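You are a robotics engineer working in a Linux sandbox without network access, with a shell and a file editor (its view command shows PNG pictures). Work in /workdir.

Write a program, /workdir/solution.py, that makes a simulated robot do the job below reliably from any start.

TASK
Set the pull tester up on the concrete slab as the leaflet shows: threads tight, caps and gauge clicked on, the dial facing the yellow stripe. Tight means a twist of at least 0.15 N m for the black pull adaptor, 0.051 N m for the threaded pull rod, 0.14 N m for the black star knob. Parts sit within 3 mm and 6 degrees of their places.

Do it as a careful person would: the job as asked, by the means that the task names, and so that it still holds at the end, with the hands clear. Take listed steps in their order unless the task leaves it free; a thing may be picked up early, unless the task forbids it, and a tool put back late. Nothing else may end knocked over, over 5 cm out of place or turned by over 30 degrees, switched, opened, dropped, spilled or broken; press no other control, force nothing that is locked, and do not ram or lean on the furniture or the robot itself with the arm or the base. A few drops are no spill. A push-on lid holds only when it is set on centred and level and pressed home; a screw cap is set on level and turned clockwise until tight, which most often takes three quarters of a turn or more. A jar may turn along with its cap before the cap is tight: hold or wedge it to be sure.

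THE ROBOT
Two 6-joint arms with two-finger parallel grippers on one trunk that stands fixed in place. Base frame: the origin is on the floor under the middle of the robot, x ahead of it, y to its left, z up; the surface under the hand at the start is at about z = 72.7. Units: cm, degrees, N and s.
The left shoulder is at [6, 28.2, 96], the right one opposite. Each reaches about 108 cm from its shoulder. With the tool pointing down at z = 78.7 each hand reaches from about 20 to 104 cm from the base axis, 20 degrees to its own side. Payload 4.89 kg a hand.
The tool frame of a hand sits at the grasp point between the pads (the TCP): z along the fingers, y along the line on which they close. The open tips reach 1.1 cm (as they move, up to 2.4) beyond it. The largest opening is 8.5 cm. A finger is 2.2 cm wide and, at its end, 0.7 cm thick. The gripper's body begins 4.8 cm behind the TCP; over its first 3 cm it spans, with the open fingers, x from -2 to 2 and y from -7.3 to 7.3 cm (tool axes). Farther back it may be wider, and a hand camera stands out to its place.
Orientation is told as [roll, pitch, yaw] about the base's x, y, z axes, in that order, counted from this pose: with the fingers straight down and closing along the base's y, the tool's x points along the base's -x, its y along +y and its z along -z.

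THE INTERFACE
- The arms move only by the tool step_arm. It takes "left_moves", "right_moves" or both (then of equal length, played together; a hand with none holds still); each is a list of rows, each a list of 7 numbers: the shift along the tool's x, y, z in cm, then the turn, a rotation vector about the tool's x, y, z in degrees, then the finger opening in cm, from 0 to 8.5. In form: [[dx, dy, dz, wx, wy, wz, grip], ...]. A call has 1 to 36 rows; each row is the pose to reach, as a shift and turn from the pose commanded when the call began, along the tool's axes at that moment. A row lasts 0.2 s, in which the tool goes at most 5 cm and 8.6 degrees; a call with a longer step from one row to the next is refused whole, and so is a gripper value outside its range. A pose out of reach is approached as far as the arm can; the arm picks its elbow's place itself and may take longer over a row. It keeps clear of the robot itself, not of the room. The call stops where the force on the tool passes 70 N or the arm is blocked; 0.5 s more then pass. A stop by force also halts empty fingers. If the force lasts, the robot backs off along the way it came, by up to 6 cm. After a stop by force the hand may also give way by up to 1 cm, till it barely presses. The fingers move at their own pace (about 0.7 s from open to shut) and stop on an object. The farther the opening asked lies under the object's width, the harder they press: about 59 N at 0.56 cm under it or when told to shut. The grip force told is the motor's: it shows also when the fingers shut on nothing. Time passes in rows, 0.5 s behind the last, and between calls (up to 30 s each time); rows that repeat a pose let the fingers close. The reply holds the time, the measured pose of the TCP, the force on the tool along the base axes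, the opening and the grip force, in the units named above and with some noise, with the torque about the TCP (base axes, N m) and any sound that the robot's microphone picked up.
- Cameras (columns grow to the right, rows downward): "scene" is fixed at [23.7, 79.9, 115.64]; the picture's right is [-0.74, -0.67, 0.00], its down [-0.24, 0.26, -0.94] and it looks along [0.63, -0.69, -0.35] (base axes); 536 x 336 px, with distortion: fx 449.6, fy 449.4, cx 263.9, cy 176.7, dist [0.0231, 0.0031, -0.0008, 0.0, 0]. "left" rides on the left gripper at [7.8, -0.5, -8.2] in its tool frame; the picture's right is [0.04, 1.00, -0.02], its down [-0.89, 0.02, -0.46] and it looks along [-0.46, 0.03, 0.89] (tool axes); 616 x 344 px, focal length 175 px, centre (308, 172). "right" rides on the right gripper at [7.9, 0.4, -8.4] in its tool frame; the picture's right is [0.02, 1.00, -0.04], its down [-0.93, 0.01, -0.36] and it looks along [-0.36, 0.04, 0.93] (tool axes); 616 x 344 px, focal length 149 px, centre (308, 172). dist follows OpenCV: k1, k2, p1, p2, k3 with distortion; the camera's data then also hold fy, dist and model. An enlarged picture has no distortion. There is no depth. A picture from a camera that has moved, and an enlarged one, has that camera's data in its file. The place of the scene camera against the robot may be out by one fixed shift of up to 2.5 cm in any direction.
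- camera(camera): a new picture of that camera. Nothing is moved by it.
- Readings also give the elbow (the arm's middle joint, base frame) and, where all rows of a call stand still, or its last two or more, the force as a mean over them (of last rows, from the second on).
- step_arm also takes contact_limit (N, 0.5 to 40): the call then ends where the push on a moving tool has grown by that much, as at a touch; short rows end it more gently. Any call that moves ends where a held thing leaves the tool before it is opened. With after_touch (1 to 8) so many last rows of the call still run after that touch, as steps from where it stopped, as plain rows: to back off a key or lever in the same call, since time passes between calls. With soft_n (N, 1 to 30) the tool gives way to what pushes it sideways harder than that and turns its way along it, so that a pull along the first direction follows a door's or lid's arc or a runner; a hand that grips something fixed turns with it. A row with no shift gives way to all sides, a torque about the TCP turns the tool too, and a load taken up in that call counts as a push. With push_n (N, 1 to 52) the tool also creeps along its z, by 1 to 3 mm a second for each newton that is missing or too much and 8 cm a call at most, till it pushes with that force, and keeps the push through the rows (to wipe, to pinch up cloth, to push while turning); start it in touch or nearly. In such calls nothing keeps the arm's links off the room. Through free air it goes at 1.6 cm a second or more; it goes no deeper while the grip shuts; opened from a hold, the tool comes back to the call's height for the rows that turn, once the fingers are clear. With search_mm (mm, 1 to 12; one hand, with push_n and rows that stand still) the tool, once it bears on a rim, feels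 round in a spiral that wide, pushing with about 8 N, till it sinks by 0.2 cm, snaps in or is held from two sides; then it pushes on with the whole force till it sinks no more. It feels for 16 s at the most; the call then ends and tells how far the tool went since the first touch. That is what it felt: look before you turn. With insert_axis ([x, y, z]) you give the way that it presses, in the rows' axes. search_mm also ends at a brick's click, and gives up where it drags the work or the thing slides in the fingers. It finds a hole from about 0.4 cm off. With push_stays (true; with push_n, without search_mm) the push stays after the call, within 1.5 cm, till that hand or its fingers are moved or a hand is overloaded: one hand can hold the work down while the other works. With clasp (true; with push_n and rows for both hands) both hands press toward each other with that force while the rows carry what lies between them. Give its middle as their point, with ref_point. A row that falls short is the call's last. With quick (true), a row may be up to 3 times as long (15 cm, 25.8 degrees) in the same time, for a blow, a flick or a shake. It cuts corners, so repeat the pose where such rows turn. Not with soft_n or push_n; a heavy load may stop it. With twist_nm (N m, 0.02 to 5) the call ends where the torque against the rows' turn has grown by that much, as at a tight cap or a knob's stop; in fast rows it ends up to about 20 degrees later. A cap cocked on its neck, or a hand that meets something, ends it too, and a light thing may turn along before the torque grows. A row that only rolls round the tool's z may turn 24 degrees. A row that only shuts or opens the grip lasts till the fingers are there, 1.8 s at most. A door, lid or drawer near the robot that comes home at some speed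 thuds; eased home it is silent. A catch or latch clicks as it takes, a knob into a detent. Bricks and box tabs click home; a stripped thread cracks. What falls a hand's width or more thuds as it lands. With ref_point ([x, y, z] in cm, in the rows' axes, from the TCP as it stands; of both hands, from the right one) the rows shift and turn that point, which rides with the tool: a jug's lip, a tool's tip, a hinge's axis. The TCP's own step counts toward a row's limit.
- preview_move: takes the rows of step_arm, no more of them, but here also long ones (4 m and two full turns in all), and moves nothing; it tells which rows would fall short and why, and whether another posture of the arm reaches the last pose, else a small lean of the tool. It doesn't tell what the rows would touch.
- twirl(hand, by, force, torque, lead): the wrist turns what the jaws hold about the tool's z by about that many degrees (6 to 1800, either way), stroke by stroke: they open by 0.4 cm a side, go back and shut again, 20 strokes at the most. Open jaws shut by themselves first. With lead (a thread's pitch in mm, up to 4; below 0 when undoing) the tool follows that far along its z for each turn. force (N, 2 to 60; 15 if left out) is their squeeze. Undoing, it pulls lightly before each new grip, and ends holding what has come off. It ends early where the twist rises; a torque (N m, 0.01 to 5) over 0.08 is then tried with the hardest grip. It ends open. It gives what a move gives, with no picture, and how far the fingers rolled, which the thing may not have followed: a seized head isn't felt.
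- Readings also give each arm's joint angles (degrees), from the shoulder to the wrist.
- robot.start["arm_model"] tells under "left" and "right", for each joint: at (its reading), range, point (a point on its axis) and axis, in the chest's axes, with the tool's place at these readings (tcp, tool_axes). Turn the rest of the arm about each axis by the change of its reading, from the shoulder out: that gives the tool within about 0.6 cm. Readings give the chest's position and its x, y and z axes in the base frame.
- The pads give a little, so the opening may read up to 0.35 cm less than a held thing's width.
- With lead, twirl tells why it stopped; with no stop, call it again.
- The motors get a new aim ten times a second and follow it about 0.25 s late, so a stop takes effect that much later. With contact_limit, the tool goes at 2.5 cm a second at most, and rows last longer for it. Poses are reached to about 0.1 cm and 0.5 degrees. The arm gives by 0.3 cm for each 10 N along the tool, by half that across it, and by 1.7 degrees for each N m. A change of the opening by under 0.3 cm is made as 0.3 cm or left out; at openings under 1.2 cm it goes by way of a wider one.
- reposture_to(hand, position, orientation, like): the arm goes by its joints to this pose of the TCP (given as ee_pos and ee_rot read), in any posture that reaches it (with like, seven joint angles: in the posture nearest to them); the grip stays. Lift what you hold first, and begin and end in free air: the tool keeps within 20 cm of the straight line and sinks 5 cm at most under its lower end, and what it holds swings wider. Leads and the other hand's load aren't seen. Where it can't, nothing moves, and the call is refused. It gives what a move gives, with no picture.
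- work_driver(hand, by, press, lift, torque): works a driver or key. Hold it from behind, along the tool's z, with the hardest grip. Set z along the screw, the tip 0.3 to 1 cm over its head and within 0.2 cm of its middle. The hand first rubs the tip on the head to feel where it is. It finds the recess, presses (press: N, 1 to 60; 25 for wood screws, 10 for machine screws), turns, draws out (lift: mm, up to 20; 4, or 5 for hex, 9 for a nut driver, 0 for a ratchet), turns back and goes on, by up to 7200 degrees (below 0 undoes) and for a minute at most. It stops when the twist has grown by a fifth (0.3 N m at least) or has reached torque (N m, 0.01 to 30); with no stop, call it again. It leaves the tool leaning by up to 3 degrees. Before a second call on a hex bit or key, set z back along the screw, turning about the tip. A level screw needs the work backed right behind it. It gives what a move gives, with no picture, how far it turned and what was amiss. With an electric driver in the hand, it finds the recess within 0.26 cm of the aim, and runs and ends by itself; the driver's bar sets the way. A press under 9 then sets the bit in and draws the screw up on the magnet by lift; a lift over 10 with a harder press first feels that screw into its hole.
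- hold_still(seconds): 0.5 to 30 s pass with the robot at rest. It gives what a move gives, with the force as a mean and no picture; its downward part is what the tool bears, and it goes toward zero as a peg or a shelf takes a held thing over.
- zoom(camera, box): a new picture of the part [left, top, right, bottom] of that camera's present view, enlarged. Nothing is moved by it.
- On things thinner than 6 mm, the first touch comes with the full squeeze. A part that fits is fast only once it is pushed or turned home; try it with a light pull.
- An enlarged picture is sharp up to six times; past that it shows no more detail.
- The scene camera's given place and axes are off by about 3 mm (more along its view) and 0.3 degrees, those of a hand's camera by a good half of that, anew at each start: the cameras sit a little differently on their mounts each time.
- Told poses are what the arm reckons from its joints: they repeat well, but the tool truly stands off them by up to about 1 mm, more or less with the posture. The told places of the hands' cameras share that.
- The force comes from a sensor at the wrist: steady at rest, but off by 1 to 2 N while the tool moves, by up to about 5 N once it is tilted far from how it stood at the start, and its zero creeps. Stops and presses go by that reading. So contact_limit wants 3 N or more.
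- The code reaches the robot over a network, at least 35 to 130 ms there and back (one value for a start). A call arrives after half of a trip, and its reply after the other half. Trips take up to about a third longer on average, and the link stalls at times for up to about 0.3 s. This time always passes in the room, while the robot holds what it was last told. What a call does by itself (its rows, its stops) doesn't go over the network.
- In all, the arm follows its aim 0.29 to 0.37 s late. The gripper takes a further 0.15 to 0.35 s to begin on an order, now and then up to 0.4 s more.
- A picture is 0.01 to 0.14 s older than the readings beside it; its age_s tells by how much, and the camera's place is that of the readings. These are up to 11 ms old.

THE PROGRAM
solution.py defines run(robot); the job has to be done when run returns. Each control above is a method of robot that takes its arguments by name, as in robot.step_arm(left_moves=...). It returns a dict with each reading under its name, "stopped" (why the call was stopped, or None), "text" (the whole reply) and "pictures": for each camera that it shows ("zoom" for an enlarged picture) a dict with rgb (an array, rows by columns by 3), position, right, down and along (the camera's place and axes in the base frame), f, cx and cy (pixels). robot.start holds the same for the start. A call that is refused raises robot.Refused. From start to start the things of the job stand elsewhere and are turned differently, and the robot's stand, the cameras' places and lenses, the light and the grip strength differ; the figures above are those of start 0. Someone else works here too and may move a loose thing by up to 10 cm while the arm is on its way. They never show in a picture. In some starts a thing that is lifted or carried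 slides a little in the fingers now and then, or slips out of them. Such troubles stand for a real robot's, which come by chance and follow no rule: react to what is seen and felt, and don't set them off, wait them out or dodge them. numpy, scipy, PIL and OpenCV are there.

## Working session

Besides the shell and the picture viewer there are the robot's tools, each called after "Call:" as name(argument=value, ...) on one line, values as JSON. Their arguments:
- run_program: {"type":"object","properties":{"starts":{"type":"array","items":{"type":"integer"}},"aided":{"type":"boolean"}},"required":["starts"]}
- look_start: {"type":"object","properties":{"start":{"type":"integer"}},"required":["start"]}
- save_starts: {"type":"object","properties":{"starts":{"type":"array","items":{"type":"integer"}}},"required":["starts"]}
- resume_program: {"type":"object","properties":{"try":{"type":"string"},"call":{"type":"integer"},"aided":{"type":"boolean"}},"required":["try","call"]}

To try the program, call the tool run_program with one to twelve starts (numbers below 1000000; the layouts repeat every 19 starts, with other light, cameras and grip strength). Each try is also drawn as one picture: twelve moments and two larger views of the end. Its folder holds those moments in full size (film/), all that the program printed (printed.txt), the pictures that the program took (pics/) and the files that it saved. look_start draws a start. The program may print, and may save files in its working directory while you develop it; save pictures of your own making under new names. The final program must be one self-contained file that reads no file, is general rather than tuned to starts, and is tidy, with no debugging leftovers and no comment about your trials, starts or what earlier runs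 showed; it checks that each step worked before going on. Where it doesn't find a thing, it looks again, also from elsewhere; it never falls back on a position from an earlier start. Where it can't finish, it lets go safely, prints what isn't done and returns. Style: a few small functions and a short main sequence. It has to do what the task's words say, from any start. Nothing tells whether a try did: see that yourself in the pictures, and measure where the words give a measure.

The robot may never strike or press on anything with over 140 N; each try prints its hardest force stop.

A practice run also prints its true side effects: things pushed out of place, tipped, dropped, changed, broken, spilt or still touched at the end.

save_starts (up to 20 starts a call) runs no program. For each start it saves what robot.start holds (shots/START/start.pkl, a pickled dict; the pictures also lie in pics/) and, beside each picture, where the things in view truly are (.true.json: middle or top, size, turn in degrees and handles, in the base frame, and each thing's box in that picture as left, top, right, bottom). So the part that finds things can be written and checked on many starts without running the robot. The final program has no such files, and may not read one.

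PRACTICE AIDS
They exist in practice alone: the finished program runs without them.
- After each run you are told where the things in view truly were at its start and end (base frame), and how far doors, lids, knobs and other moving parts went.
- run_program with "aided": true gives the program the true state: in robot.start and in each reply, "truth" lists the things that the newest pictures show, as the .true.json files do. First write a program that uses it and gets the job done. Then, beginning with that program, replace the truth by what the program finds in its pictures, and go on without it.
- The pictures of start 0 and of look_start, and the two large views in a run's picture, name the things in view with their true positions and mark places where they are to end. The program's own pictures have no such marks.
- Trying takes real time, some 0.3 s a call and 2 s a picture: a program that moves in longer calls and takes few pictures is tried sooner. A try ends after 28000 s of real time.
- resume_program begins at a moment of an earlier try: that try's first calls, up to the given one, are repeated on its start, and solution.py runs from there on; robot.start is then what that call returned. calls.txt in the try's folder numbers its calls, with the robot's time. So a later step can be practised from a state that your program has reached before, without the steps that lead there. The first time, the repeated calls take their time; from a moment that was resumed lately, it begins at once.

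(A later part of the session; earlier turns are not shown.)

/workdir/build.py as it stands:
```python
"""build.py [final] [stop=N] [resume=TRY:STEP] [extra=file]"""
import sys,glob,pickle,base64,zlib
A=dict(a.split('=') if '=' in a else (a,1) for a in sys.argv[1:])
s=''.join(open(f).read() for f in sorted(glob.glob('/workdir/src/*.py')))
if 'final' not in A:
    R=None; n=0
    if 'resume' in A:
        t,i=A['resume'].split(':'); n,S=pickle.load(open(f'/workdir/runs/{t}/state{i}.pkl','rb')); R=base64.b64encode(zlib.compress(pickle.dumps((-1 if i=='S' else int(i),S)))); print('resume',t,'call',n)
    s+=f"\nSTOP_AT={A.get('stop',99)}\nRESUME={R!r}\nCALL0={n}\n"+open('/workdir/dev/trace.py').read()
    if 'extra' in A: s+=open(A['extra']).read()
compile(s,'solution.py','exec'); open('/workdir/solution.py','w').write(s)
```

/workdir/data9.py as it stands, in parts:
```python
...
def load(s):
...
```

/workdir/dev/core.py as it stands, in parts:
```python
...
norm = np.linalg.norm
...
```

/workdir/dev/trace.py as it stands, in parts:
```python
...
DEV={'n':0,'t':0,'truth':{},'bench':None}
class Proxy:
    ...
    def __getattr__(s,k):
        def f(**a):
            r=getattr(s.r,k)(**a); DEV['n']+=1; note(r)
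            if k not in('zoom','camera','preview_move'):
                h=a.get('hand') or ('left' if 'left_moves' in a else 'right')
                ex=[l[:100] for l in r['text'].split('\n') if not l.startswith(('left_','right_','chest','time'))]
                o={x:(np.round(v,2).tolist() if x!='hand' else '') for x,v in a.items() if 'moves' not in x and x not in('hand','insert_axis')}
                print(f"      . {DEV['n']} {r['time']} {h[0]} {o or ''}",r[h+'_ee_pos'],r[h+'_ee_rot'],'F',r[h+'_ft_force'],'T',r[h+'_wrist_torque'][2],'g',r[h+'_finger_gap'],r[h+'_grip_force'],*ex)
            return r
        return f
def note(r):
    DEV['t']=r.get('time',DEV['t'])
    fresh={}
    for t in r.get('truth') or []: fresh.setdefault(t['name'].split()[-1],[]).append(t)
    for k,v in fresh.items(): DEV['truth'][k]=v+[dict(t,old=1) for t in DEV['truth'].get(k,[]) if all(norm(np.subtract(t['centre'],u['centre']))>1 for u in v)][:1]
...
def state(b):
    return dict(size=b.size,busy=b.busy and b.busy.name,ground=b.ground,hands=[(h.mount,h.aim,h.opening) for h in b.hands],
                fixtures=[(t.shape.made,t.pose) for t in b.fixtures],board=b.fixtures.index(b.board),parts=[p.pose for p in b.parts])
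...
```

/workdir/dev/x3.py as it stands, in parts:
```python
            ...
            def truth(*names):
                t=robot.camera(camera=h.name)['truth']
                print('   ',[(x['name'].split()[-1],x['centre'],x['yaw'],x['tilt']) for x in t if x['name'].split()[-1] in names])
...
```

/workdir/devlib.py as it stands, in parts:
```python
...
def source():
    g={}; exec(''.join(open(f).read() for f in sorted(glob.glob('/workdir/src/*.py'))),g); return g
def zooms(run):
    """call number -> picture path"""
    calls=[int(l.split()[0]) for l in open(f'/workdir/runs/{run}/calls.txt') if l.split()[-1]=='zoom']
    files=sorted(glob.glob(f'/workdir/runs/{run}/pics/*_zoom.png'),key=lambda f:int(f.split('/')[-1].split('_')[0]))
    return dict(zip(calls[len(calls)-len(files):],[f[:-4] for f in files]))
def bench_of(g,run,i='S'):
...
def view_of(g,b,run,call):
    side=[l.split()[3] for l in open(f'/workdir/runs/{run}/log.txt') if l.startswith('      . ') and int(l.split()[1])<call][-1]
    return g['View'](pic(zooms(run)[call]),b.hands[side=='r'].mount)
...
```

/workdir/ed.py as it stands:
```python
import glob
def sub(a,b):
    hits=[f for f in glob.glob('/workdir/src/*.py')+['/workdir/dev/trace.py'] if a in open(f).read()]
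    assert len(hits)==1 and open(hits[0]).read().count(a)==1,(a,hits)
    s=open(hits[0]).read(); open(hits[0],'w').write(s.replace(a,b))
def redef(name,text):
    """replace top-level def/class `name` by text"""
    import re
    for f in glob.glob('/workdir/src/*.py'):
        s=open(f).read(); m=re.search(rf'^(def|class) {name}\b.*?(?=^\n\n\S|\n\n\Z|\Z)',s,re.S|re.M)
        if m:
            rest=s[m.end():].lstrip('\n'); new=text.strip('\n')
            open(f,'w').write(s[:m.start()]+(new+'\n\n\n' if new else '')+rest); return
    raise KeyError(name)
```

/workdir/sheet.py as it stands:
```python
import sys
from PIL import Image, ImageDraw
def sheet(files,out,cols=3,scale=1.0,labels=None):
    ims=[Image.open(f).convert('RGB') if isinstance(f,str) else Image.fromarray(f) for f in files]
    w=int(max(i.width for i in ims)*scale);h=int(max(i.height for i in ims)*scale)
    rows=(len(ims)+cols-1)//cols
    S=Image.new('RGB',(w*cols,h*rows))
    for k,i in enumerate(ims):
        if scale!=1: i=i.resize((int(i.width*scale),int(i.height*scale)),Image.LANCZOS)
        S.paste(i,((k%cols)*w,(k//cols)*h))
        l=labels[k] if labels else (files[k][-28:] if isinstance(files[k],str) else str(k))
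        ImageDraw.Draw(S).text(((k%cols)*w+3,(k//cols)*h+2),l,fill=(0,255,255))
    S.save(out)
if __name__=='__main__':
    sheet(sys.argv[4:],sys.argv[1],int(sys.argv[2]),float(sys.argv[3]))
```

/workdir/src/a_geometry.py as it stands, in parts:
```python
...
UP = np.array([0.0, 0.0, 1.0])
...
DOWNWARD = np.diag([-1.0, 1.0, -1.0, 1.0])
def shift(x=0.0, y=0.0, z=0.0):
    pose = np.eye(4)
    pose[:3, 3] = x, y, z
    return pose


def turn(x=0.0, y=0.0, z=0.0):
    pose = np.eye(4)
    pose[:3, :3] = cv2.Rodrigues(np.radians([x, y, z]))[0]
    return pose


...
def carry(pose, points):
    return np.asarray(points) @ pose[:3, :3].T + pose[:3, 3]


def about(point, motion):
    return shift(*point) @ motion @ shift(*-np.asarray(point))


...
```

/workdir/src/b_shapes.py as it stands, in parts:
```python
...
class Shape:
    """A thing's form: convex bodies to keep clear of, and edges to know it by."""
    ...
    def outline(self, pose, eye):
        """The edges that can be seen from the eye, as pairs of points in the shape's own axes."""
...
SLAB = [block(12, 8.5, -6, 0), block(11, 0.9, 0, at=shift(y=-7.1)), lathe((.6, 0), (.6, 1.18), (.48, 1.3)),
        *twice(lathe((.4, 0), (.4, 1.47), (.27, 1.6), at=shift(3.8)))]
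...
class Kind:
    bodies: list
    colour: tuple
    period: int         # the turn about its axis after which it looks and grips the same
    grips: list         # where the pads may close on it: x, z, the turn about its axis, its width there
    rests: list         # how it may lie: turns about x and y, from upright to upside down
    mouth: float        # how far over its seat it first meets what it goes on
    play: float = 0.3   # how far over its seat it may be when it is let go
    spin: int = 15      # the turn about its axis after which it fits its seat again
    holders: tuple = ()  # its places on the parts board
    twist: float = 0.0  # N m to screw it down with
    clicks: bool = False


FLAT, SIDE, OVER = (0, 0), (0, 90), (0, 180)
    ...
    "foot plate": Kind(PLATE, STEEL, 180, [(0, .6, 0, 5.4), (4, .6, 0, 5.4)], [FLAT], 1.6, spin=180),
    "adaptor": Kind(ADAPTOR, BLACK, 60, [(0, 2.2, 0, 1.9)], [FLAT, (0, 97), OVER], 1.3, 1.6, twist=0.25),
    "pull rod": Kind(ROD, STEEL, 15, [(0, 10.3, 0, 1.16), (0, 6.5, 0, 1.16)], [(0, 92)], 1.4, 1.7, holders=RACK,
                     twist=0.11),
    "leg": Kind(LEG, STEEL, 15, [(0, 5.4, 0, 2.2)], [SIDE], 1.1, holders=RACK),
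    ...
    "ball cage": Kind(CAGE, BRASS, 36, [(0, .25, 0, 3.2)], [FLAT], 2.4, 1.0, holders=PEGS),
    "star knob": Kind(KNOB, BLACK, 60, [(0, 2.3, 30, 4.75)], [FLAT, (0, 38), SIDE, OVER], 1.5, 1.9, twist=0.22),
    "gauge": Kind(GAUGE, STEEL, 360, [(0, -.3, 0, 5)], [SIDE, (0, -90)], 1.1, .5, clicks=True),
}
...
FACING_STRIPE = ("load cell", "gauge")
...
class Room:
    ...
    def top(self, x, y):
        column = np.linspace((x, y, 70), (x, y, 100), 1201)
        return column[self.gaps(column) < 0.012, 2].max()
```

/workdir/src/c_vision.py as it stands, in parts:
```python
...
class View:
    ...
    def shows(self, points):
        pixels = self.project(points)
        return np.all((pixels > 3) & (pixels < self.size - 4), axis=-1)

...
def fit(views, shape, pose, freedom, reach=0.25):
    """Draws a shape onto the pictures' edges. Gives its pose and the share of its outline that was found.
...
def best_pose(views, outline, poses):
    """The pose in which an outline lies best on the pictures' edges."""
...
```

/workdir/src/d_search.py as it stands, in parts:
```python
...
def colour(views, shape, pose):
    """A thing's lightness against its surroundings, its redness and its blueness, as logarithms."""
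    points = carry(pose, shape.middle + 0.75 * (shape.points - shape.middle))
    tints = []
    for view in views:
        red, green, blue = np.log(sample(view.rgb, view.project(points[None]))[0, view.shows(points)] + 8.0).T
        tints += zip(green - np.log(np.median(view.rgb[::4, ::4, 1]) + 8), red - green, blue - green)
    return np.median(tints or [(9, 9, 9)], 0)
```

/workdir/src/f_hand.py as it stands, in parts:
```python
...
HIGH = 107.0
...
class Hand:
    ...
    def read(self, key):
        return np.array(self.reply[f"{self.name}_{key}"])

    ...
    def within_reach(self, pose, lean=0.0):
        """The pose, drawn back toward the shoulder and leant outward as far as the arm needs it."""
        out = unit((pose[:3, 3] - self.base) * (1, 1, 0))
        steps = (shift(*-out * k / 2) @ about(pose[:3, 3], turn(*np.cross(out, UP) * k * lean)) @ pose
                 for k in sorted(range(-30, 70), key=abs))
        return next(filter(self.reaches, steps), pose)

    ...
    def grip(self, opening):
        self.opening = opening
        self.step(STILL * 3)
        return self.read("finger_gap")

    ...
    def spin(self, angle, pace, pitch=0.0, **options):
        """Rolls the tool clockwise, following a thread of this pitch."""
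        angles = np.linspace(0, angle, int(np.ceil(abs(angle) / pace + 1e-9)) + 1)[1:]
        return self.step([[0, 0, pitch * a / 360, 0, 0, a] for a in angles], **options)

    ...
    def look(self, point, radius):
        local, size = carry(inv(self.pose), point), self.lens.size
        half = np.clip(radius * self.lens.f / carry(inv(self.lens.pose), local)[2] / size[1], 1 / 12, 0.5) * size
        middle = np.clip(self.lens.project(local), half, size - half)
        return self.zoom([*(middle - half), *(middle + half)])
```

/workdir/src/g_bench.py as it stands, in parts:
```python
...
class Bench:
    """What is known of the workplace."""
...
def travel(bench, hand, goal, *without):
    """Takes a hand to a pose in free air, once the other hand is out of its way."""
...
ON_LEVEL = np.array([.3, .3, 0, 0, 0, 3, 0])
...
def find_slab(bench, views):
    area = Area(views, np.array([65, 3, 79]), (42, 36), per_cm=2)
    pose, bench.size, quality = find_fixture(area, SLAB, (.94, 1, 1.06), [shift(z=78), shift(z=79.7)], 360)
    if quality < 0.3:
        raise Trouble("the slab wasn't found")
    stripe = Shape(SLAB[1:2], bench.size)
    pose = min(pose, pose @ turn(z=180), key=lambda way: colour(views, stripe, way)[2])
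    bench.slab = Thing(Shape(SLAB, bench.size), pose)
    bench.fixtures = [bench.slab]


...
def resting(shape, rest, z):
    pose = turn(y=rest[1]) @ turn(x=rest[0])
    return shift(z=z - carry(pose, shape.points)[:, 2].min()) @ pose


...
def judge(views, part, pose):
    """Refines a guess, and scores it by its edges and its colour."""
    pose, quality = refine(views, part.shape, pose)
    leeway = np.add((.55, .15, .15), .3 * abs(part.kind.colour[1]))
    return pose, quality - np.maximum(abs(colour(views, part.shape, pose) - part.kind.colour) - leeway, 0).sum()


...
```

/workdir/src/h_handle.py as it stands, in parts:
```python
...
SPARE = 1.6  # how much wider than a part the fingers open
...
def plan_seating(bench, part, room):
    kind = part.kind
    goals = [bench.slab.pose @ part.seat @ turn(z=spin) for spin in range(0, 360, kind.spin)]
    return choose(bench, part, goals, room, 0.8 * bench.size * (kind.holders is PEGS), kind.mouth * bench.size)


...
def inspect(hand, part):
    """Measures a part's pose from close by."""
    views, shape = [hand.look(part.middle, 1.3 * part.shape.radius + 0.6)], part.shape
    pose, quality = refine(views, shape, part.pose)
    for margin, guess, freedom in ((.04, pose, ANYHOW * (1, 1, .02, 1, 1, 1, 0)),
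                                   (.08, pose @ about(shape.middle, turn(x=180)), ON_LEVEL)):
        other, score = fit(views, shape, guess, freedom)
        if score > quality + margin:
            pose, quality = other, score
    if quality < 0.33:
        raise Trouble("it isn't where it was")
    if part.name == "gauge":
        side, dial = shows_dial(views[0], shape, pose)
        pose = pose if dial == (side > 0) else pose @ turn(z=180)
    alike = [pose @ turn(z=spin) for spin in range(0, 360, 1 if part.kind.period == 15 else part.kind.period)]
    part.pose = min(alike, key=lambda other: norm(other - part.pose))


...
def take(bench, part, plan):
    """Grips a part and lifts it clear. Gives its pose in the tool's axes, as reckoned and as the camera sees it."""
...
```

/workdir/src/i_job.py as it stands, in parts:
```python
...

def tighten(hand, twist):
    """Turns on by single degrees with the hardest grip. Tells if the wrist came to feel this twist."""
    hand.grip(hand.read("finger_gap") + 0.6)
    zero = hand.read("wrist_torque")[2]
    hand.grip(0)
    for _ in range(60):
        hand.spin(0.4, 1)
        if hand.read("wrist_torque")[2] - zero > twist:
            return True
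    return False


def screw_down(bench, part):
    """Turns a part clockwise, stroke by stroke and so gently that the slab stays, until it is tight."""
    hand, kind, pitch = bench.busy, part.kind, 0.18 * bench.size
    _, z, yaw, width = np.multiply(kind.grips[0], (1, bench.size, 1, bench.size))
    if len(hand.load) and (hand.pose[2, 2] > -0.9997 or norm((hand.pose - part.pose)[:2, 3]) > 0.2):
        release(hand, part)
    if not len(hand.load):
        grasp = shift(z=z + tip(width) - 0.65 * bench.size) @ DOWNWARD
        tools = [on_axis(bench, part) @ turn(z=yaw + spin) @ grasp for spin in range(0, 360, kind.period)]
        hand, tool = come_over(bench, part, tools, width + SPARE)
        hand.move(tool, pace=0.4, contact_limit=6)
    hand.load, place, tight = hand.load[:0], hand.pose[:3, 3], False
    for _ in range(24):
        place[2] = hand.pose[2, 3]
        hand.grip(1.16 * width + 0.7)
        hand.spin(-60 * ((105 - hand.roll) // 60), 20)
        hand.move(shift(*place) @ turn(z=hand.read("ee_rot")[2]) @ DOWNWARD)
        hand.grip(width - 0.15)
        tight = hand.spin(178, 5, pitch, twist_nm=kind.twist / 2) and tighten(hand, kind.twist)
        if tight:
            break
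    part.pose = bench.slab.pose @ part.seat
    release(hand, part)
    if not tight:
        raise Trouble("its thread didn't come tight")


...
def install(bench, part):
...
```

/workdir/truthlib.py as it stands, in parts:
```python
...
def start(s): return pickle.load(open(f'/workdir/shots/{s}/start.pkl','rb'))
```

```bash
cd /workdir
cat > e1.py <<'E'
from ed import *
sub('''    clicks: bool = False
''','''    clicks: bool = False
    brass: slice = None  # those of its bodies that tell by their colour which way it points
''')
sub('''[SIDE, (0, -90)], 1.1, .5, clicks=True)''','''[SIDE, (0, -90)], 1.1, .5, clicks=True, brass=slice(2))''')
redef('refine','''
def refine(views, part, pose):
    """Fits a part near a guess, trying it in all turns about the vertical."""
    shape = part.shape
    pose = fit(views, shape, pose, ON_LEVEL)[0]
    guesses, spins = [pose], [about(pose[:3, 3], turn(z=yaw)) @ pose for yaw in range(0, 360, 3)]
    if part.kind.brass:
        guesses, spins = [], yellowest(views, Shape(shape.bodies[part.kind.brass]), spins)[:5]
    guesses.append(best_pose(views, shape.outline(pose, pose[:3, 3] + 99 * UP), spins))
    return max((fit(views, shape, guess, ON_LEVEL) for guess in guesses), key=lambda result: result[1])
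''')
sub('refine(views, part.shape, pose)','refine(views, part, pose)')
sub('refine(views, shape, part.pose)','refine(views, part, part.pose)')
sub('''    return np.median(tints or [(9, 9, 9)], 0)
''','''    return np.median(tints or [(9, 9, 9)], 0)


def yellowest(views, shape, poses):
    return sorted(poses, key=lambda pose: colour(views, shape, pose)[2])
''')
sub('''    stripe = Shape(SLAB[1:2], bench.size)
    pose = min(pose, pose @ turn(z=180), key=lambda way: colour(views, stripe, way)[2])
''','''    pose = yellowest(views, Shape(SLAB[1:2], bench.size), [pose, pose @ turn(z=180)])[0]
''')
redef('tighten','''
def tighten(hand, twist):
    """Creeps on clockwise with the hardest grip. Tells if the wrist came to feel this twist."""
    hand.grip(hand.read("finger_gap") + 0.6)
    zero = hand.read("wrist_torque")[2]
    hand.grip(0)
    while hand.roll > -125:
        if hand.spin(10, 0.3, twist_nm=max(0.08, twist + zero - hand.read("wrist_torque")[2])):
            return True
    return False
''')
sub('twist=0.25','twist=0.32'); sub('twist=0.22','twist=0.32'); sub('twist=0.11','twist=0.13')
sub('twist_nm=kind.twist / 2','twist_nm=0.45 * kind.twist')
E
python3 e1.py
cat >> devlib.py <<'E'
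RUNS={0:'020_start0',1:'019_start1',3:'020_start3',4:'020_start4',5:'020_start5',6:'019_start6',7:'017_start7',8:'020_start8',9:'020_start9',10:'016_start10',11:'016_start11',12:'020_start12',13:'020_start13',14:'020_start14',15:'020_start15',16:'019_start16',17:'017_start17',18:'020_start18'}
def survey_views(g,b,run):
    return [view_of(g,b,run,c) for c in sorted(zooms(run)) if c<=b.call][-16:]
E
cat > t1.py <<'E'
from devlib import *
g=source(); globals().update({k:v for k,v in g.items() if k[0]!='_'})
out={}
for s,run in RUNS.items():
    b=bench_of(g,run); T=pickle.load(open(f'runs/{run}/truth.pkl','rb'))['gauge'][0]; p=b.parts[13]
    V=survey_views(g,b,run); V=sorted((v for v in V if v.shows(p.middle)),key=lambda v:norm(v.eye-p.middle))[:4]
    t=time.time(); P,q=judge(V,p,p.pose); out[s]=P
    print(s,round(q,2),carry(P,p.shape.middle)-T['centre'],T['tilt'],'before',(p.middle-T['centre'])[:2],round(time.time()-t,1))
pickle.dump(out,open('gauges.pkl','wb'))
E
python3 t1.py
```

```text
0 0.53 [ 0.176 -0.037 -0.001] 90 before [-0.411 -0.412] 0.3
1 0.54 [ 0.137  0.042 -0.028] 90 before [2.227 0.577] 0.2
3 0.57 [ 0.097  0.02  -0.049] 90 before [ 0.303 -1.075] 0.3
4 0.54 [-0.03   0.037  0.001] 90 before [-0.03   0.036] 0.3
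5 0.53 [-0.107  0.062 -0.03 ] 90 before [ 1.788 -0.587] 0.3
6 0.52 [ 0.198  0.098 -0.125] 90 before [-1.157  1.523] 0.3
7 0.56 [ 0.003 -0.02  -0.042] 90 before [-0.637 -0.693] 0.3
8 0.57 [-0.002  0.13  -0.012] 90 before [-0.005  0.13 ] 0.2
9 0.54 [-0.032  0.079  0.008] 90 before [2.217 0.581] 0.3
10 0.52 [-0.014 -0.016  0.01 ] 90 before [-0.631  0.354] 0.2
11 0.57 [-0.02   0.022 -0.019] 90 before [0.991 1.494] 0.2
12 0.5 [0.065 0.081 0.016] 90 before [ 0.642 -1.192] 0.3
13 0.53 [-0.014  0.155 -0.055] 90 before [-0.017  0.154] 0.3
14 0.58 [-0.13  -0.044 -0.076] 90 before [-0.13  -0.044] 0.3
15 0.53 [ 0.023 -0.036 -0.011] 90 before [ 0.032 -0.618] 0.3
16 0.54 [0.048 0.003 0.029] 90 before [0.276 0.518] 0.3
17 0.55 [ 0.006  0.044 -0.08 ] 90 before [ 1.975 -0.522] 0.3
18 0.6 [ 0.153 -0.03  -0.186] 93 before [2.259 0.001] 0.3
```

```bash
cd /workdir && cat > e1.py <<'E'
from ed import *
sub('''            r=getattr(s.r,k)(**a); DEV['n']+=1; note(r)
''','''            fell=k=='step_arm' and len(a)==1 and inject(a)
            r=getattr(s.r,k)(**a); DEV['n']+=1; note(r)
            if fell: r=dict(r,stopped='the held thing left the tool',text=r['text']+'\\nINJECTED')
''')
sub('''def note(r):
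''','''def inject(a):
    (key,rows),=a.items(); b=DEV['bench']
    if not(b and b.busy and len(b.busy.load) and key[0]==b.busy.name[0] and DEV.get('drop') and rows[0][6]==0): return False
    way=np.cumsum(norm(np.diff(np.vstack([np.zeros(3),np.array(rows)[:,:3]]),axis=0),axis=1)); i=np.searchsorted(way,DEV['drop'])
    if i==len(rows): DEV['drop']-=way[-1]; return False
    w=float(b.busy.read('finger_gap')+.7); DEV['drop']=None
    a[key]=rows[:i]+[r[:6]+[w] for r in (rows[i:i+2]+[rows[min(i+1,len(rows)-1)]]*2)]; return True
_bi=Bench.__init__
def _bench(s,r): _bi(s,r); DEV['bench']=s; DEV['rng']=np.random.default_rng(int(abs(r.start['left_ee_pos'][0]*100+r.start['right_ee_pos'][1]*1e4)))
Bench.__init__=_bench
def note(r):
    DEV['last']=r.get('truth') or DEV.get('last')
''')
E
python3 e1.py
cat > dev/drops.py <<'E'

fetch_early=lambda b:None
DROPS=[]
def persist(bench,part):
    i=bench.parts.index(part); print('== ',i,part.name); room=[t for t in bench.fixtures+bench.parts if t is not part]
    plan=part.pose is not None and plan_seating(bench,part,room)
    if not plan: return
    if i==0 and DEV['rng'].random()<.5:
        try: return install(bench,part)
        except Trouble: return
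    hand=plan.hand; top=shift(z=part.kind.mouth*bench.size+2.2)@plan.goal
    d=(top-part.pose)[:3,3]; DEV['drop']=DEV['rng'].uniform(5,norm(d[:2])+d[2]-1)
    try:
        for _ in range(2):
            r=take(bench,part,plan)
            if r: break
        if not r: return
        travel(bench,hand,hand.within_reach(top@plan.grasp),part)
    except Trouble as e: print(e)
    DEV['drop']=None; point=hand.pose[:3,3]; hand.load=hand.load[:0]; hand.grip(min(8.5,hand.read('finger_gap')+SPARE)); part.pose=None
    rec=dict(i=i,point=point,state=state(bench),looks=[],t=DEV['t'])
    h=min(bench.hands,key=lambda h:norm(h.base-point)); h.opening=8.5; centre=np.r_[point[:2],bench.table]; name=part.name.split()[-1]
    def mine(L):
        L=[t for t in L if t['name'].split()[-1]==name and all(norm(o.middle-t['centre'])>1 for o in bench.parts if o.pose is not None and o.name==part.name)]
        return L[0] if L else None
    t=None
    for x,y in ((-3,-7),(13,-7),(13,7),(-3,7)):
        place=np.clip(centre[:2]+(x,y),(30,min(centre[1],-33)),200)
        travel(bench,h,h.within_reach(shift(*place,HIGH)@DOWNWARD,lean=1))
        h.look(centre,17); t=mine(DEV['last']) or t; a=DEV['n']
        if t: h.look(np.array(t['centre']),part.shape.radius+3)
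        rec['looks'].append((h.name,a,DEV['n'],t,DEV['t']))
    h.robot.hold_still(seconds=10); h.robot.camera(camera=h.name); t=mine(DEV['last'])
    if not t: h.robot.camera(camera='scene'); t=mine(DEV['last'])
    rec['end']=(t,DEV['t']); DROPS.append(rec); pickle.dump(DROPS,open('drops.pkl','wb')); sys.stdout.flush()
    if t:
        P=resting(part.shape,SIDE if 30<t['tilt']<150 else FLAT,0); P=turn(z=t['yaw']-90*(part.name in FACING_STRIPE))@P
        part.pose=shift(*np.array(t['centre'])-carry(P,part.shape.middle))@P
E
python3 build.py extra=dev/drops.py
```

```text
(no output)
```

Call:
run_program(starts=[1,2,3,4,6,7,10,11,13,16], aided=true)

```text
start 1: the program ran to its end; ended at 722 s after 499 calls; force stops 0; side effects: pt bridge was dropped, not set down; pt cell was dropped, not set down; pt adaptor was dropped, not set down; pt race0 was dropped, not set down; picture: runs/021_start1/film.png
truly, at the start (base frame, cm): tester foot plate middle [40.7, 12.5, 73.2], turned -99.0 degrees; red tester bridge middle [52.5, 25.9, 73.7], turned -101.0 degrees; blue load cell middle [61.8, 11.7, 74.0], turned -161.0 degrees; tester leg middle [59.9, -27.7, 78.7], turned 24.0 degrees; bearing washer middle [52.6, -30.0, 74.5], turned -76.0 degrees; tester leg middle [61.2, -32.8, 78.7], turned -52.0 degrees; bearing washer middle [54.1, -36.0, 74.5], turned 94.0 degrees; brass ball cage middle [55.7, -42.0, 74.6], turned -60.0 degrees; black pull adaptor middle [79.3, -12.2, 74.2], turned 80.0 degrees; threaded pull rod middle [62.5, -37.9, 80.0], turned -76.0 degrees; black star knob middle [38.7, -46.0, 74.2], turned 154.0 degrees; load gauge middle [46.7, -34.7, 74.6], turned 97.0 degrees; black leg cap middle [42.3, -7.6, 73.5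], turned 17.0 degrees; black leg cap middle [75.8, -27.7, 73.5], turned 135.0 degrees; concrete test slab middle [57.7, -8.4, 76.3], turned -61.0 degrees; tester parts board middle [54.1, -38.0, 73.9], turned -76.0 degrees
truly, at the end (base frame, cm): tester foot plate middle [45.9, 13.2, 73.2], turned -53.0 degrees; red tester bridge middle [51.7, 24.4, 73.7], turned -111.0 degrees; blue load cell middle [66.9, 9.8, 74.0], turned -65.0 degrees; tester leg middle [56.9, -17.2, 79.4], turned 12.0 degrees; bearing washer middle [52.6, -29.9, 74.5], turned -77.0 degrees; tester leg middle [71.1, -22.8, 73.7], turned 12.0 degrees; bearing washer middle [58.7, -4.7, 78.6], turned 112.0 degrees; brass ball cage middle [56.4, -31.0, 73.8], turned -54.0 degrees; black pull adaptor middle [79.6, -12.0, 74.2], turned 76.0 degrees; threaded pull rod middle [74.4, -17.9, 73.4], turned 169.0 degrees; black star knob middle [-14.2, -10.7, 6.1], turned -27.0 degrees; load gauge middle [46.5, -34.4, 74.6], turned 101.0 degrees; black leg cap middle [39.0, -2.2, 73.5], turned 32.0 degrees; black leg cap middle [59.2, -13.1, 79.2], turned 138.0 degrees; tester parts board middle [54.1, -38.0, 73.9], turned -76.0 degrees

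start 2: the program ran to its end; ended at 732 s after 489 calls; force stops 0; side effects: pt bridge was dropped, not set down; pt foot was dropped, not set down; pt cell was dropped, not set down; picture: runs/021_start2/film.png
truly, at the start (base frame, cm): tester foot plate middle [52.1, 45.7, 73.6], turned -109.0 degrees; red tester bridge middle [67.7, 37.9, 74.1], turned 71.0 degrees; blue load cell middle [77.0, 28.5, 74.5], turned 50.0 degrees; tester leg middle [74.5, -11.7, 79.8], turned 67.0 degrees; bearing washer middle [65.7, -19.0, 75.1], turned 104.0 degrees; tester leg middle [74.3, -17.6, 79.8], turned 172.0 degrees; bearing washer middle [65.5, -26.0, 75.1], turned 89.0 degrees; brass ball cage middle [65.9, -12.0, 75.1], turned -108.0 degrees; black pull adaptor middle [85.4, 18.5, 74.7], turned 22.0 degrees; threaded pull rod middle [74.2, -23.5, 81.3], turned 48.0 degrees; black star knob middle [54.3, -40.2, 74.7], turned -145.0 degrees; load gauge middle [69.9, -40.1, 74.2], turned -61.0 degrees; black leg cap middle [47.6, -24.5, 73.9], turned 123.0 degrees; black leg cap middle [57.2, -16.5, 74.9], turned -173.0 degrees; tester parts board middle [65.1, -21.1, 74.4], turned -92.0 degrees; concrete test slab middle [67.4, 10.8, 77.1], turned -65.0 degrees
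truly, at the end (base frame, cm): tester foot plate middle [56.2, 37.2, 73.6], turned -136.0 degrees; red tester bridge middle [67.8, 37.6, 74.1], turned 86.0 degrees; blue load cell middle [76.8, 28.5, 74.5], turned 46.0 degrees; tester leg middle [70.9, 3.0, 81.2], turned 35.0 degrees; bearing washer middle [65.7, -15.9, 74.2], turned 106.0 degrees; tester leg middle [53.7, -4.2, 74.5], turned 0.0 degrees; bearing washer middle [65.4, -25.9, 75.1], turned 89.0 degrees; brass ball cage middle [59.1, -5.5, 73.3], turned 73.0 degrees; black pull adaptor middle [89.2, 20.2, 74.3], turned -109.0 degrees; threaded pull rod middle [63.4, 8.9, 80.3], turned 61.0 degrees; black star knob middle [51.3, -47.5, 74.7], turned 92.0 degrees; load gauge middle [69.9, -40.1, 74.2], turned -61.0 degrees; black leg cap middle [57.1, -3.0, 73.9], turned 120.0 degrees; black leg cap middle [57.1, -16.5, 74.9], turned -178.0 degrees

start 3: the program ran to its end; ended at 752 s after 507 calls; force stops 0; side effects: pt bridge was dropped, not set down; pt gauge was dropped, not set down; pt cell was dropped, not set down; pt rod was dropped, not set down; picture: runs/021_start3/film.png
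truly, at the start (base frame, cm): tester foot plate middle [45.8, 26.5, 73.1], turned -93.0 degrees; red tester bridge middle [61.8, 41.0, 73.5], turned 144.0 degrees; blue load cell middle [64.0, 30.7, 73.9], turned -127.0 degrees; tester leg middle [67.3, -18.9, 78.4], turned -106.0 degrees; bearing washer middle [60.0, -17.2, 74.4], turned 69.0 degrees; tester leg middle [65.9, -23.8, 78.4], turned -106.0 degrees; bearing washer middle [56.6, -28.9, 74.4], turned -106.0 degrees; brass ball cage middle [58.3, -23.1, 74.4], turned 64.0 degrees; black pull adaptor middle [77.0, 0.7, 74.0], turned 160.0 degrees; threaded pull rod middle [64.5, -28.8, 79.7], turned -129.0 degrees; black star knob middle [45.3, -22.3, 74.0], turned -47.0 degrees; load gauge middle [79.1, -16.0, 73.6], turned -46.0 degrees; black leg cap middle [48.9, 0.5, 73.3], turned 85.0 degrees; black leg cap middle [40.7, -2.2, 73.3], turned 15.0 degrees; concrete test slab middle [59.4, 8.1, 76.1], turned -55.0 degrees; tester parts board middle [57.3, -24.7, 73.8], turned -106.0 degrees
truly, at the end (base frame, cm): tester foot plate middle [59.4, 8.1, 78.7], turned -55.0 degrees; red tester bridge middle [61.8, 41.2, 73.5], turned 144.0 degrees; blue load cell middle [60.7, 32.9, 73.9], turned -124.0 degrees; tester leg middle [61.9, -10.2, 73.7], turned -29.0 degrees; bearing washer middle [58.6, 2.9, 79.0], turned -77.0 degrees; tester leg middle [65.9, -23.8, 78.4], turned -109.0 degrees; bearing washer middle [51.1, -1.9, 72.8], turned -32.0 degrees; brass ball cage middle [58.3, -23.0, 74.4], turned 83.0 degrees; black pull adaptor middle [76.6, -3.6, 73.6], turned -152.0 degrees; threaded pull rod middle [68.5, -9.7, 73.3], turned -14.0 degrees; black star knob middle [43.4, -23.1, 74.0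], turned -45.0 degrees; load gauge middle [82.3, 5.9, 74.5], turned -141.0 degrees; black leg cap middle [58.4, -0.2, 79.0], turned 174.0 degrees; black leg cap middle [40.3, 1.8, 73.6], turned 100.0 degrees; tester parts board middle [57.3, -24.8, 73.8], turned -106.0 degrees

start 4: the program ran to its end; ended at 784 s after 497 calls; force stops 0; side effects: pt leg1 was dropped, not set down; pt bridge was dropped, not set down; pt wheel was dropped, not set down; pt cell was dropped, not set down; picture: runs/021_start4/film.png
truly, at the start (base frame, cm): tester foot plate middle [48.3, 31.7, 74.0], turned -85.0 degrees; red tester bridge middle [69.1, 31.6, 74.5], turned 129.0 degrees; blue load cell middle [80.9, 28.1, 74.8], turned 179.0 degrees; tester leg middle [69.7, -16.4, 80.0], turned -11.0 degrees; bearing washer middle [63.6, -25.8, 75.4], turned 103.0 degrees; tester leg middle [71.3, -21.9, 80.0], turned 117.0 degrees; bearing washer middle [65.5, -32.3, 75.4], turned -71.0 degrees; brass ball cage middle [61.8, -19.2, 75.5], turned 103.0 degrees; black pull adaptor middle [48.2, 4.1, 75.1], turned -133.0 degrees; threaded pull rod middle [72.9, -27.5, 81.4], turned -65.0 degrees; black star knob middle [50.0, -14.5, 75.1], turned -76.0 degrees; load gauge middle [97.4, -12.8, 74.5], turned -104.0 degrees; black leg cap middle [96.2, -18.7, 74.3], turned 173.0 degrees; black leg cap middle [51.6, -7.4, 74.3], turned 48.0 degrees; tester parts board middle [63.7, -27.9, 74.8], turned -74.0 degrees; concrete test slab middle [65.0, 5.7, 77.4], turned -80.0 degrees
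truly, at the end (base frame, cm): tester foot plate middle [48.7, 31.7, 74.0], turned -92.0 degrees; red tester bridge middle [77.1, 10.3, 74.5], turned 105.0 degrees; blue load cell middle [81.6, 33.6, 74.8], turned -171.0 degrees; tester leg middle [69.7, -16.4, 80.0], turned -16.0 degrees; bearing washer middle [63.7, -25.7, 75.4], turned 110.0 degrees; tester leg middle [71.3, -21.9, 80.0], turned 126.0 degrees; bearing washer middle [66.6, -4.1, 79.9], turned 110.0 degrees; brass ball cage middle [61.6, -19.2, 75.5], turned 90.0 degrees; black pull adaptor middle [47.4, 13.4, 74.6], turned 130.0 degrees; threaded pull rod middle [72.8, -27.5, 81.4], turned -64.0 degrees; black star knob middle [68.0, 8.4, 82.2], turned 177.0 degrees; load gauge middle [97.1, -18.1, 74.5], turned -105.0 degrees; black leg cap middle [103.3, -16.1, 74.3], turned 172.0 degrees; black leg cap middle [53.2, -5.8, 74.3], turned 41.0 degrees

start 6: the program ran to its end; ended at 725 s after 471 calls; force stops 0; side effects: pt bridge was dropped, not set down; pt wheel was dropped, not set down; pt cell was dropped, not set down; picture: runs/021_start6/film.png
truly, at the start (base frame, cm): tester foot plate middle [48.4, 27.9, 74.3], turned 62.0 degrees; red tester bridge middle [61.3, 33.8, 74.8], turned -77.0 degrees; blue load cell middle [77.3, 23.4, 75.2], turned -89.0 degrees; tester leg middle [75.6, -25.8, 80.4], turned 5.0 degrees; bearing washer middle [65.8, -15.5, 75.8], turned 107.0 degrees; tester leg middle [74.9, -19.9, 80.4], turned 92.0 degrees; bearing washer middle [66.6, -22.5, 75.8], turned -100.0 degrees; brass ball cage middle [67.4, -29.4, 75.8], turned 101.0 degrees; black pull adaptor middle [51.9, -38.6, 75.4], turned 19.0 degrees; threaded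 pull rod middle [74.3, -14.1, 81.9], turned 100.0 degrees; black star knob middle [57.5, -23.5, 76.4], turned -135.0 degrees; load gauge middle [63.1, -42.8, 74.9], turned -101.0 degrees; black leg cap middle [53.3, -1.6, 74.6], turned -164.0 degrees; black leg cap middle [46.9, -11.3, 74.6], turned -129.0 degrees; concrete test slab middle [66.1, 4.5, 77.7], turned -84.0 degrees; tester parts board middle [66.3, -24.7, 75.1], turned -84.0 degrees
truly, at the end (base frame, cm): tester foot plate middle [58.2, 15.1, 80.7], turned -19.0 degrees; red tester bridge middle [62.2, 35.1, 74.8], turned -79.0 degrees; blue load cell middle [68.1, 10.8, 82.6], turned -78.0 degrees; tester leg middle [62.2, -13.7, 75.8], turned -77.0 degrees; bearing washer middle [65.9, -15.7, 75.8], turned 114.0 degrees; tester leg middle [53.7, -8.7, 75.0], turned -165.0 degrees; bearing washer middle [70.5, -11.1, 75.5], turned 68.0 degrees; brass ball cage middle [70.6, -14.7, 75.0], turned -11.0 degrees; black pull adaptor middle [52.0, -38.5, 75.4], turned 22.0 degrees; threaded pull rod middle [65.4, -9.5, 74.5], turned 92.0 degrees; black star knob middle [63.4, -0.3, 81.9], turned -107.0 degrees; load gauge middle [63.1, -42.8, 74.9], turned -101.0 degrees; black leg cap middle [49.9, -19.3, 74.9], turned -164.0 degrees

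start 7: the program ran to its end; ended at 677 s after 463 calls; force stops 0; side effects: pt wheel was dropped, not set down; picture: runs/021_start7/film.png
truly, at the start (base frame, cm): tester foot plate middle [43.0, 30.6, 73.1], turned -120.0 degrees; red tester bridge middle [56.0, 37.4, 73.5], turned -107.0 degrees; blue load cell middle [69.9, 30.9, 73.9], turned -114.0 degrees; tester leg middle [69.4, -14.3, 78.8], turned 126.0 degrees; bearing washer middle [61.1, -21.1, 74.4], turned 106.0 degrees; tester leg middle [69.1, -25.4, 78.8], turned 116.0 degrees; bearing washer middle [60.9, -27.7, 74.4], turned 106.0 degrees; brass ball cage middle [61.3, -14.6, 74.5], turned 96.0 degrees; black pull adaptor middle [46.5, 14.2, 74.1], turned 68.0 degrees; threaded pull rod middle [69.2, -19.8, 80.2], turned 48.0 degrees; black star knob middle [57.6, -39.2, 74.1], turned -50.0 degrees; load gauge middle [44.0, -28.1, 73.6], turned -110.0 degrees; black leg cap middle [42.3, -9.6, 73.3], turned 150.0 degrees; black leg cap middle [43.6, -14.9, 73.3], turned 72.0 degrees; tester parts board middle [60.6, -23.1, 73.8], turned -92.0 degrees; concrete test slab middle [63.4, 7.2, 76.3], turned -75.0 degrees
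truly, at the end (base frame, cm):

start 10: the program ran to its end; ended at 748 s after 490 calls; force stops 0; side effects: pt cell was dropped, not set down; pt bridge was dropped, not set down; pt rod was dropped, not set down; pt wheel was dropped, not set down; picture: runs/021_start10/film.png
truly, at the start (base frame, cm): tester foot plate middle [55.5, 40.2, 74.3], turned -90.0 degrees; red tester bridge middle [68.1, 53.4, 74.8], turned -108.0 degrees; blue load cell middle [79.9, 37.5, 75.1], turned -85.0 degrees; tester leg middle [84.3, -6.0, 80.2], turned 81.0 degrees; bearing washer middle [76.6, -13.9, 75.7], turned -86.0 degrees; tester leg middle [84.8, -11.7, 80.2], turned 87.0 degrees; bearing washer middle [77.2, -20.6, 75.7], turned -90.0 degrees; brass ball cage middle [76.1, -7.2, 75.7], turned 109.0 degrees; black pull adaptor middle [60.5, -35.8, 75.3], turned 41.0 degrees; threaded pull rod middle [85.2, -17.3, 81.6], turned -85.0 degrees; black star knob middle [57.1, -7.4, 75.3], turned 131.0 degrees; load gauge middle [79.7, -32.7, 74.8], turned -44.0 degrees; black leg cap middle [56.9, -20.9, 74.5], turned 40.0 degrees; black leg cap middle [98.7, -19.3, 74.5], turned 44.0 degrees; tester parts board middle [76.3, -16.0, 75.1], turned -85.0 degrees; concrete test slab middle [73.5, 15.4, 77.6], turned -73.0 degrees
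truly, at the end (base frame, cm): tester foot plate middle [64.8, 33.0, 74.3], turned -169.0 degrees; red tester bridge middle [56.4, 13.2, 74.8], turned 112.0 degrees; blue load cell middle [72.4, 13.2, 82.0], turned -62.0 degrees; tester leg middle [83.8, 1.8, 74.8], turned 64.0 degrees; bearing washer middle [73.7, -0.5, 73.9], turned -175.0 degrees; tester leg middle [89.8, 14.3, 74.8], turned 57.0 degrees; bearing washer middle [75.4, -11.2, 74.9], turned -97.0 degrees; brass ball cage middle [75.6, -10.6, 75.4], turned -137.0 degrees; black pull adaptor middle [63.3, -24.9, 75.3], turned 53.0 degrees; threaded pull rod middle [78.8, 1.7, 78.5], turned -88.0 degrees; black star knob middle [57.1, -7.4, 75.3], turned 131.0 degrees; load gauge middle [79.7, -32.7, 74.8], turned -44.0 degrees; black leg cap middle [70.5, 19.0, 80.8], turned 35.0 degrees; black leg cap middle [75.6, 8.5, 80.8], turned 74.0 degrees

start 11: the program ran to its end; ended at 593 s after 411 calls; force stops 0; side effects: pt race0 was dropped, not set down; picture: runs/021_start11/film.png
truly, at the start (base frame, cm): tester foot plate middle [28.9, 19.5, 73.2], turned -121.0 degrees; red tester bridge middle [47.8, 34.5, 73.6], turned -44.0 degrees; blue load cell middle [39.2, 48.9, 74.0], turned -106.0 degrees; tester leg middle [55.9, -19.1, 78.6], turned -125.0 degrees; bearing washer middle [48.3, -9.3, 74.5], turned -91.0 degrees; tester leg middle [55.9, -13.9, 78.6], turned -89.0 degrees; bearing washer middle [48.4, -21.5, 74.5], turned 79.0 degrees; brass ball cage middle [48.4, -15.4, 74.5], turned -89.0 degrees; black pull adaptor middle [56.3, 10.0, 74.2], turned 178.0 degrees; threaded pull rod middle [55.8, -8.7, 79.9], turned 151.0 degrees; black star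 knob middle [40.9, -15.3, 75.0], turned 9.0 degrees; load gauge middle [27.7, -28.9, 73.7], turned -179.0 degrees; black leg cap middle [71.6, 2.1, 73.5], turned 59.0 degrees; black leg cap middle [34.2, -36.6, 73.5], turned -135.0 degrees; concrete test slab middle [43.6, 9.5, 76.2], turned -99.0 degrees; pull tester leaflet middle [71.9, 32.7, 86.4], turned -91.0 degrees
truly, at the end (base frame, cm): tester foot plate middle [43.6, 9.5, 78.9], turned -99.0 degrees; red tester bridge middle [48.5, 25.4, 73.6], turned -15.0 degrees; blue load cell middle [41.9, 34.9, 74.0], turned -88.0 degrees; tester leg middle [44.9, -6.1, 74.5], turned -59.0 degrees; bearing washer middle [43.3, 11.0, 79.7], turned -71.0 degrees; tester leg middle [59.7, 7.6, 73.7], turned -7.0 degrees; bearing washer middle [48.1, -19.5, 74.1], turned -12.0 degrees; brass ball cage middle [50.0, -17.3, 73.8], turned 128.0 degrees; black pull adaptor middle [62.4, 3.0, 73.8], turned 167.0 degrees; threaded pull rod middle [62.4, -8.5, 74.5], turned 80.0 degrees; black star knob middle [41.3, -17.2, 75.4], turned 17.0 degrees; load gauge middle [27.7, -28.9, 73.7], turned -179.0 degrees; black leg cap middle [71.6, 2.1, 73.5], turned 59.0 degrees; black leg cap middle [34.2, -36.6, 73.5], turned -135.0 degrees; concrete test slab middle [43.6, 9.5, 76.2], turned -99.0 degrees; tester parts board middle [47.9, -17.3, 73.9], turned -89.0 degrees

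start 13: the program ran to its end; ended at 694 s after 476 calls; force stops 0; side effects: pt adaptor was dropped, not set down; picture: runs/021_start13/film.png
truly, at the start (base frame, cm): tester foot plate middle [60.6, 31.2, 74.3], turned 110.0 degrees; red tester bridge middle [74.1, 32.7, 74.8], turned -47.0 degrees; blue load cell middle [89.7, 47.3, 75.1], turned 170.0 degrees; tester leg middle [78.1, -18.1, 80.4], turned 45.0 degrees; bearing washer middle [69.4, -13.0, 75.7], turned -83.0 degrees; tester leg middle [78.3, -23.9, 80.4], turned 157.0 degrees; bearing washer middle [69.6, -19.9, 75.7], turned 97.0 degrees; brass ball cage middle [69.8, -26.9, 75.8], turned 92.0 degrees; black pull adaptor middle [101.6, -26.6, 75.3], turned -149.0 degrees; threaded pull rod middle [77.9, -12.2, 81.8], turned 178.0 degrees; black star knob middle [75.1, -41.0, 75.3], turned -12.0 degrees; load gauge middle [90.8, 0.7, 74.8], turned 143.0 degrees; black leg cap middle [93.2, -16.5, 74.5], turned -85.0 degrees; black leg cap middle [59.0, -13.6, 75.5], turned -133.0 degrees; tester parts board middle [69.1, -22.1, 75.1], turned -88.0 degrees; concrete test slab middle [76.3, 7.2, 77.7], turned -92.0 degrees
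truly, at the end (base frame, cm): tester foot plate middle [60.4, 31.2, 74.3], turned 109.0 degrees; red tester bridge middle [73.2, 19.1, 81.2], turned -126.0 degrees; blue load cell middle [84.3, 40.5, 75.1], turned -178.0 degrees; tester leg middle [78.1, -18.0, 80.4], turned 47.0 degrees; bearing washer middle [69.7, -13.2, 76.0], turned -115.0 degrees; tester leg middle [78.3, -23.9, 80.4], turned 152.0 degrees; bearing washer middle [69.6, -19.9, 75.7], turned 111.0 degrees; brass ball cage middle [69.8, -27.0, 75.8], turned 74.0 degrees; black pull adaptor middle [101.5, -26.6, 75.3], turned -148.0 degrees; threaded pull rod middle [82.2, 13.4, 80.9], turned 83.0 degrees; black star knob middle [75.2, -41.0, 75.3], turned -12.0 degrees; load gauge middle [90.8, 0.7, 74.8], turned 143.0 degrees; black leg cap middle [90.8, -17.2, 74.5], turned -99.0 degrees; black leg cap middle [61.6, -4.9, 74.5], turned -171.0 degrees

start 16: the program ran to its end; ended at 740 s after 503 calls; force stops 0; side effects: pt bridge was dropped, not set down; pt leg1 was dropped, not set down; pt gauge was dropped, not set down; pt wheel was dropped, not set down; picture: runs/021_start16/film.png
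truly, at the start (base frame, cm): tester foot plate middle [49.2, 28.7, 74.5], turned -81.0 degrees; red tester bridge middle [70.4, 37.6, 75.0], turned 77.0 degrees; blue load cell middle [45.2, 45.1, 75.3], turned 171.0 degrees; tester leg middle [72.8, -20.2, 80.1], turned -88.0 degrees; bearing washer middle [64.9, -20.9, 75.9], turned 80.0 degrees; tester leg middle [72.9, -25.6, 80.1], turned -87.0 degrees; bearing washer middle [65.3, -33.7, 75.9], turned 97.0 degrees; brass ball cage middle [65.1, -27.3, 75.9], turned -88.0 degrees; black pull adaptor middle [54.2, -9.1, 75.5], turned 21.0 degrees; threaded pull rod middle [73.1, -31.0, 81.5], turned -88.0 degrees; black star knob middle [48.3, -36.2, 75.5], turned -19.0 degrees; load gauge middle [84.9, -16.4, 75.0], turned -127.0 degrees; black leg cap middle [47.3, -8.4, 74.8], turned -71.0 degrees; black leg cap middle [50.0, -16.0, 74.8], turned 179.0 degrees; concrete test slab middle [66.0, 10.1, 77.7], turned -65.0 degrees; tester parts board middle [64.7, -29.3, 75.3], turned -88.0 degrees
truly, at the end (base frame, cm): tester foot plate middle [53.6, 27.0, 74.5], turned -65.0 degrees; red tester bridge middle [71.0, 36.7, 75.0], turned 91.0 degrees; blue load cell middle [43.3, 45.9, 75.3], turned -177.0 degrees; tester leg middle [79.4, -0.3, 75.0], turned -103.0 degrees; bearing washer middle [70.0, -7.9, 74.2], turned -90.0 degrees; tester leg middle [64.0, -14.4, 75.0], turned -82.0 degrees; bearing washer middle [67.3, -5.7, 74.2], turned -88.0 degrees; brass ball cage middle [65.1, -26.6, 76.0], turned -48.0 degrees; black pull adaptor middle [54.7, -1.9, 75.1], turned 64.0 degrees; threaded pull rod middle [69.7, 4.5, 80.7], turned 10.0 degrees; black star knob middle [50.8, -50.9, 75.9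], turned -173.0 degrees; load gauge middle [75.7, -9.1, 75.0], turned -25.0 degrees; black leg cap middle [51.6, -1.5, 75.0], turned -35.0 degrees; black leg cap middle [47.5, -12.1, 74.8], turned -115.0 degrees
```

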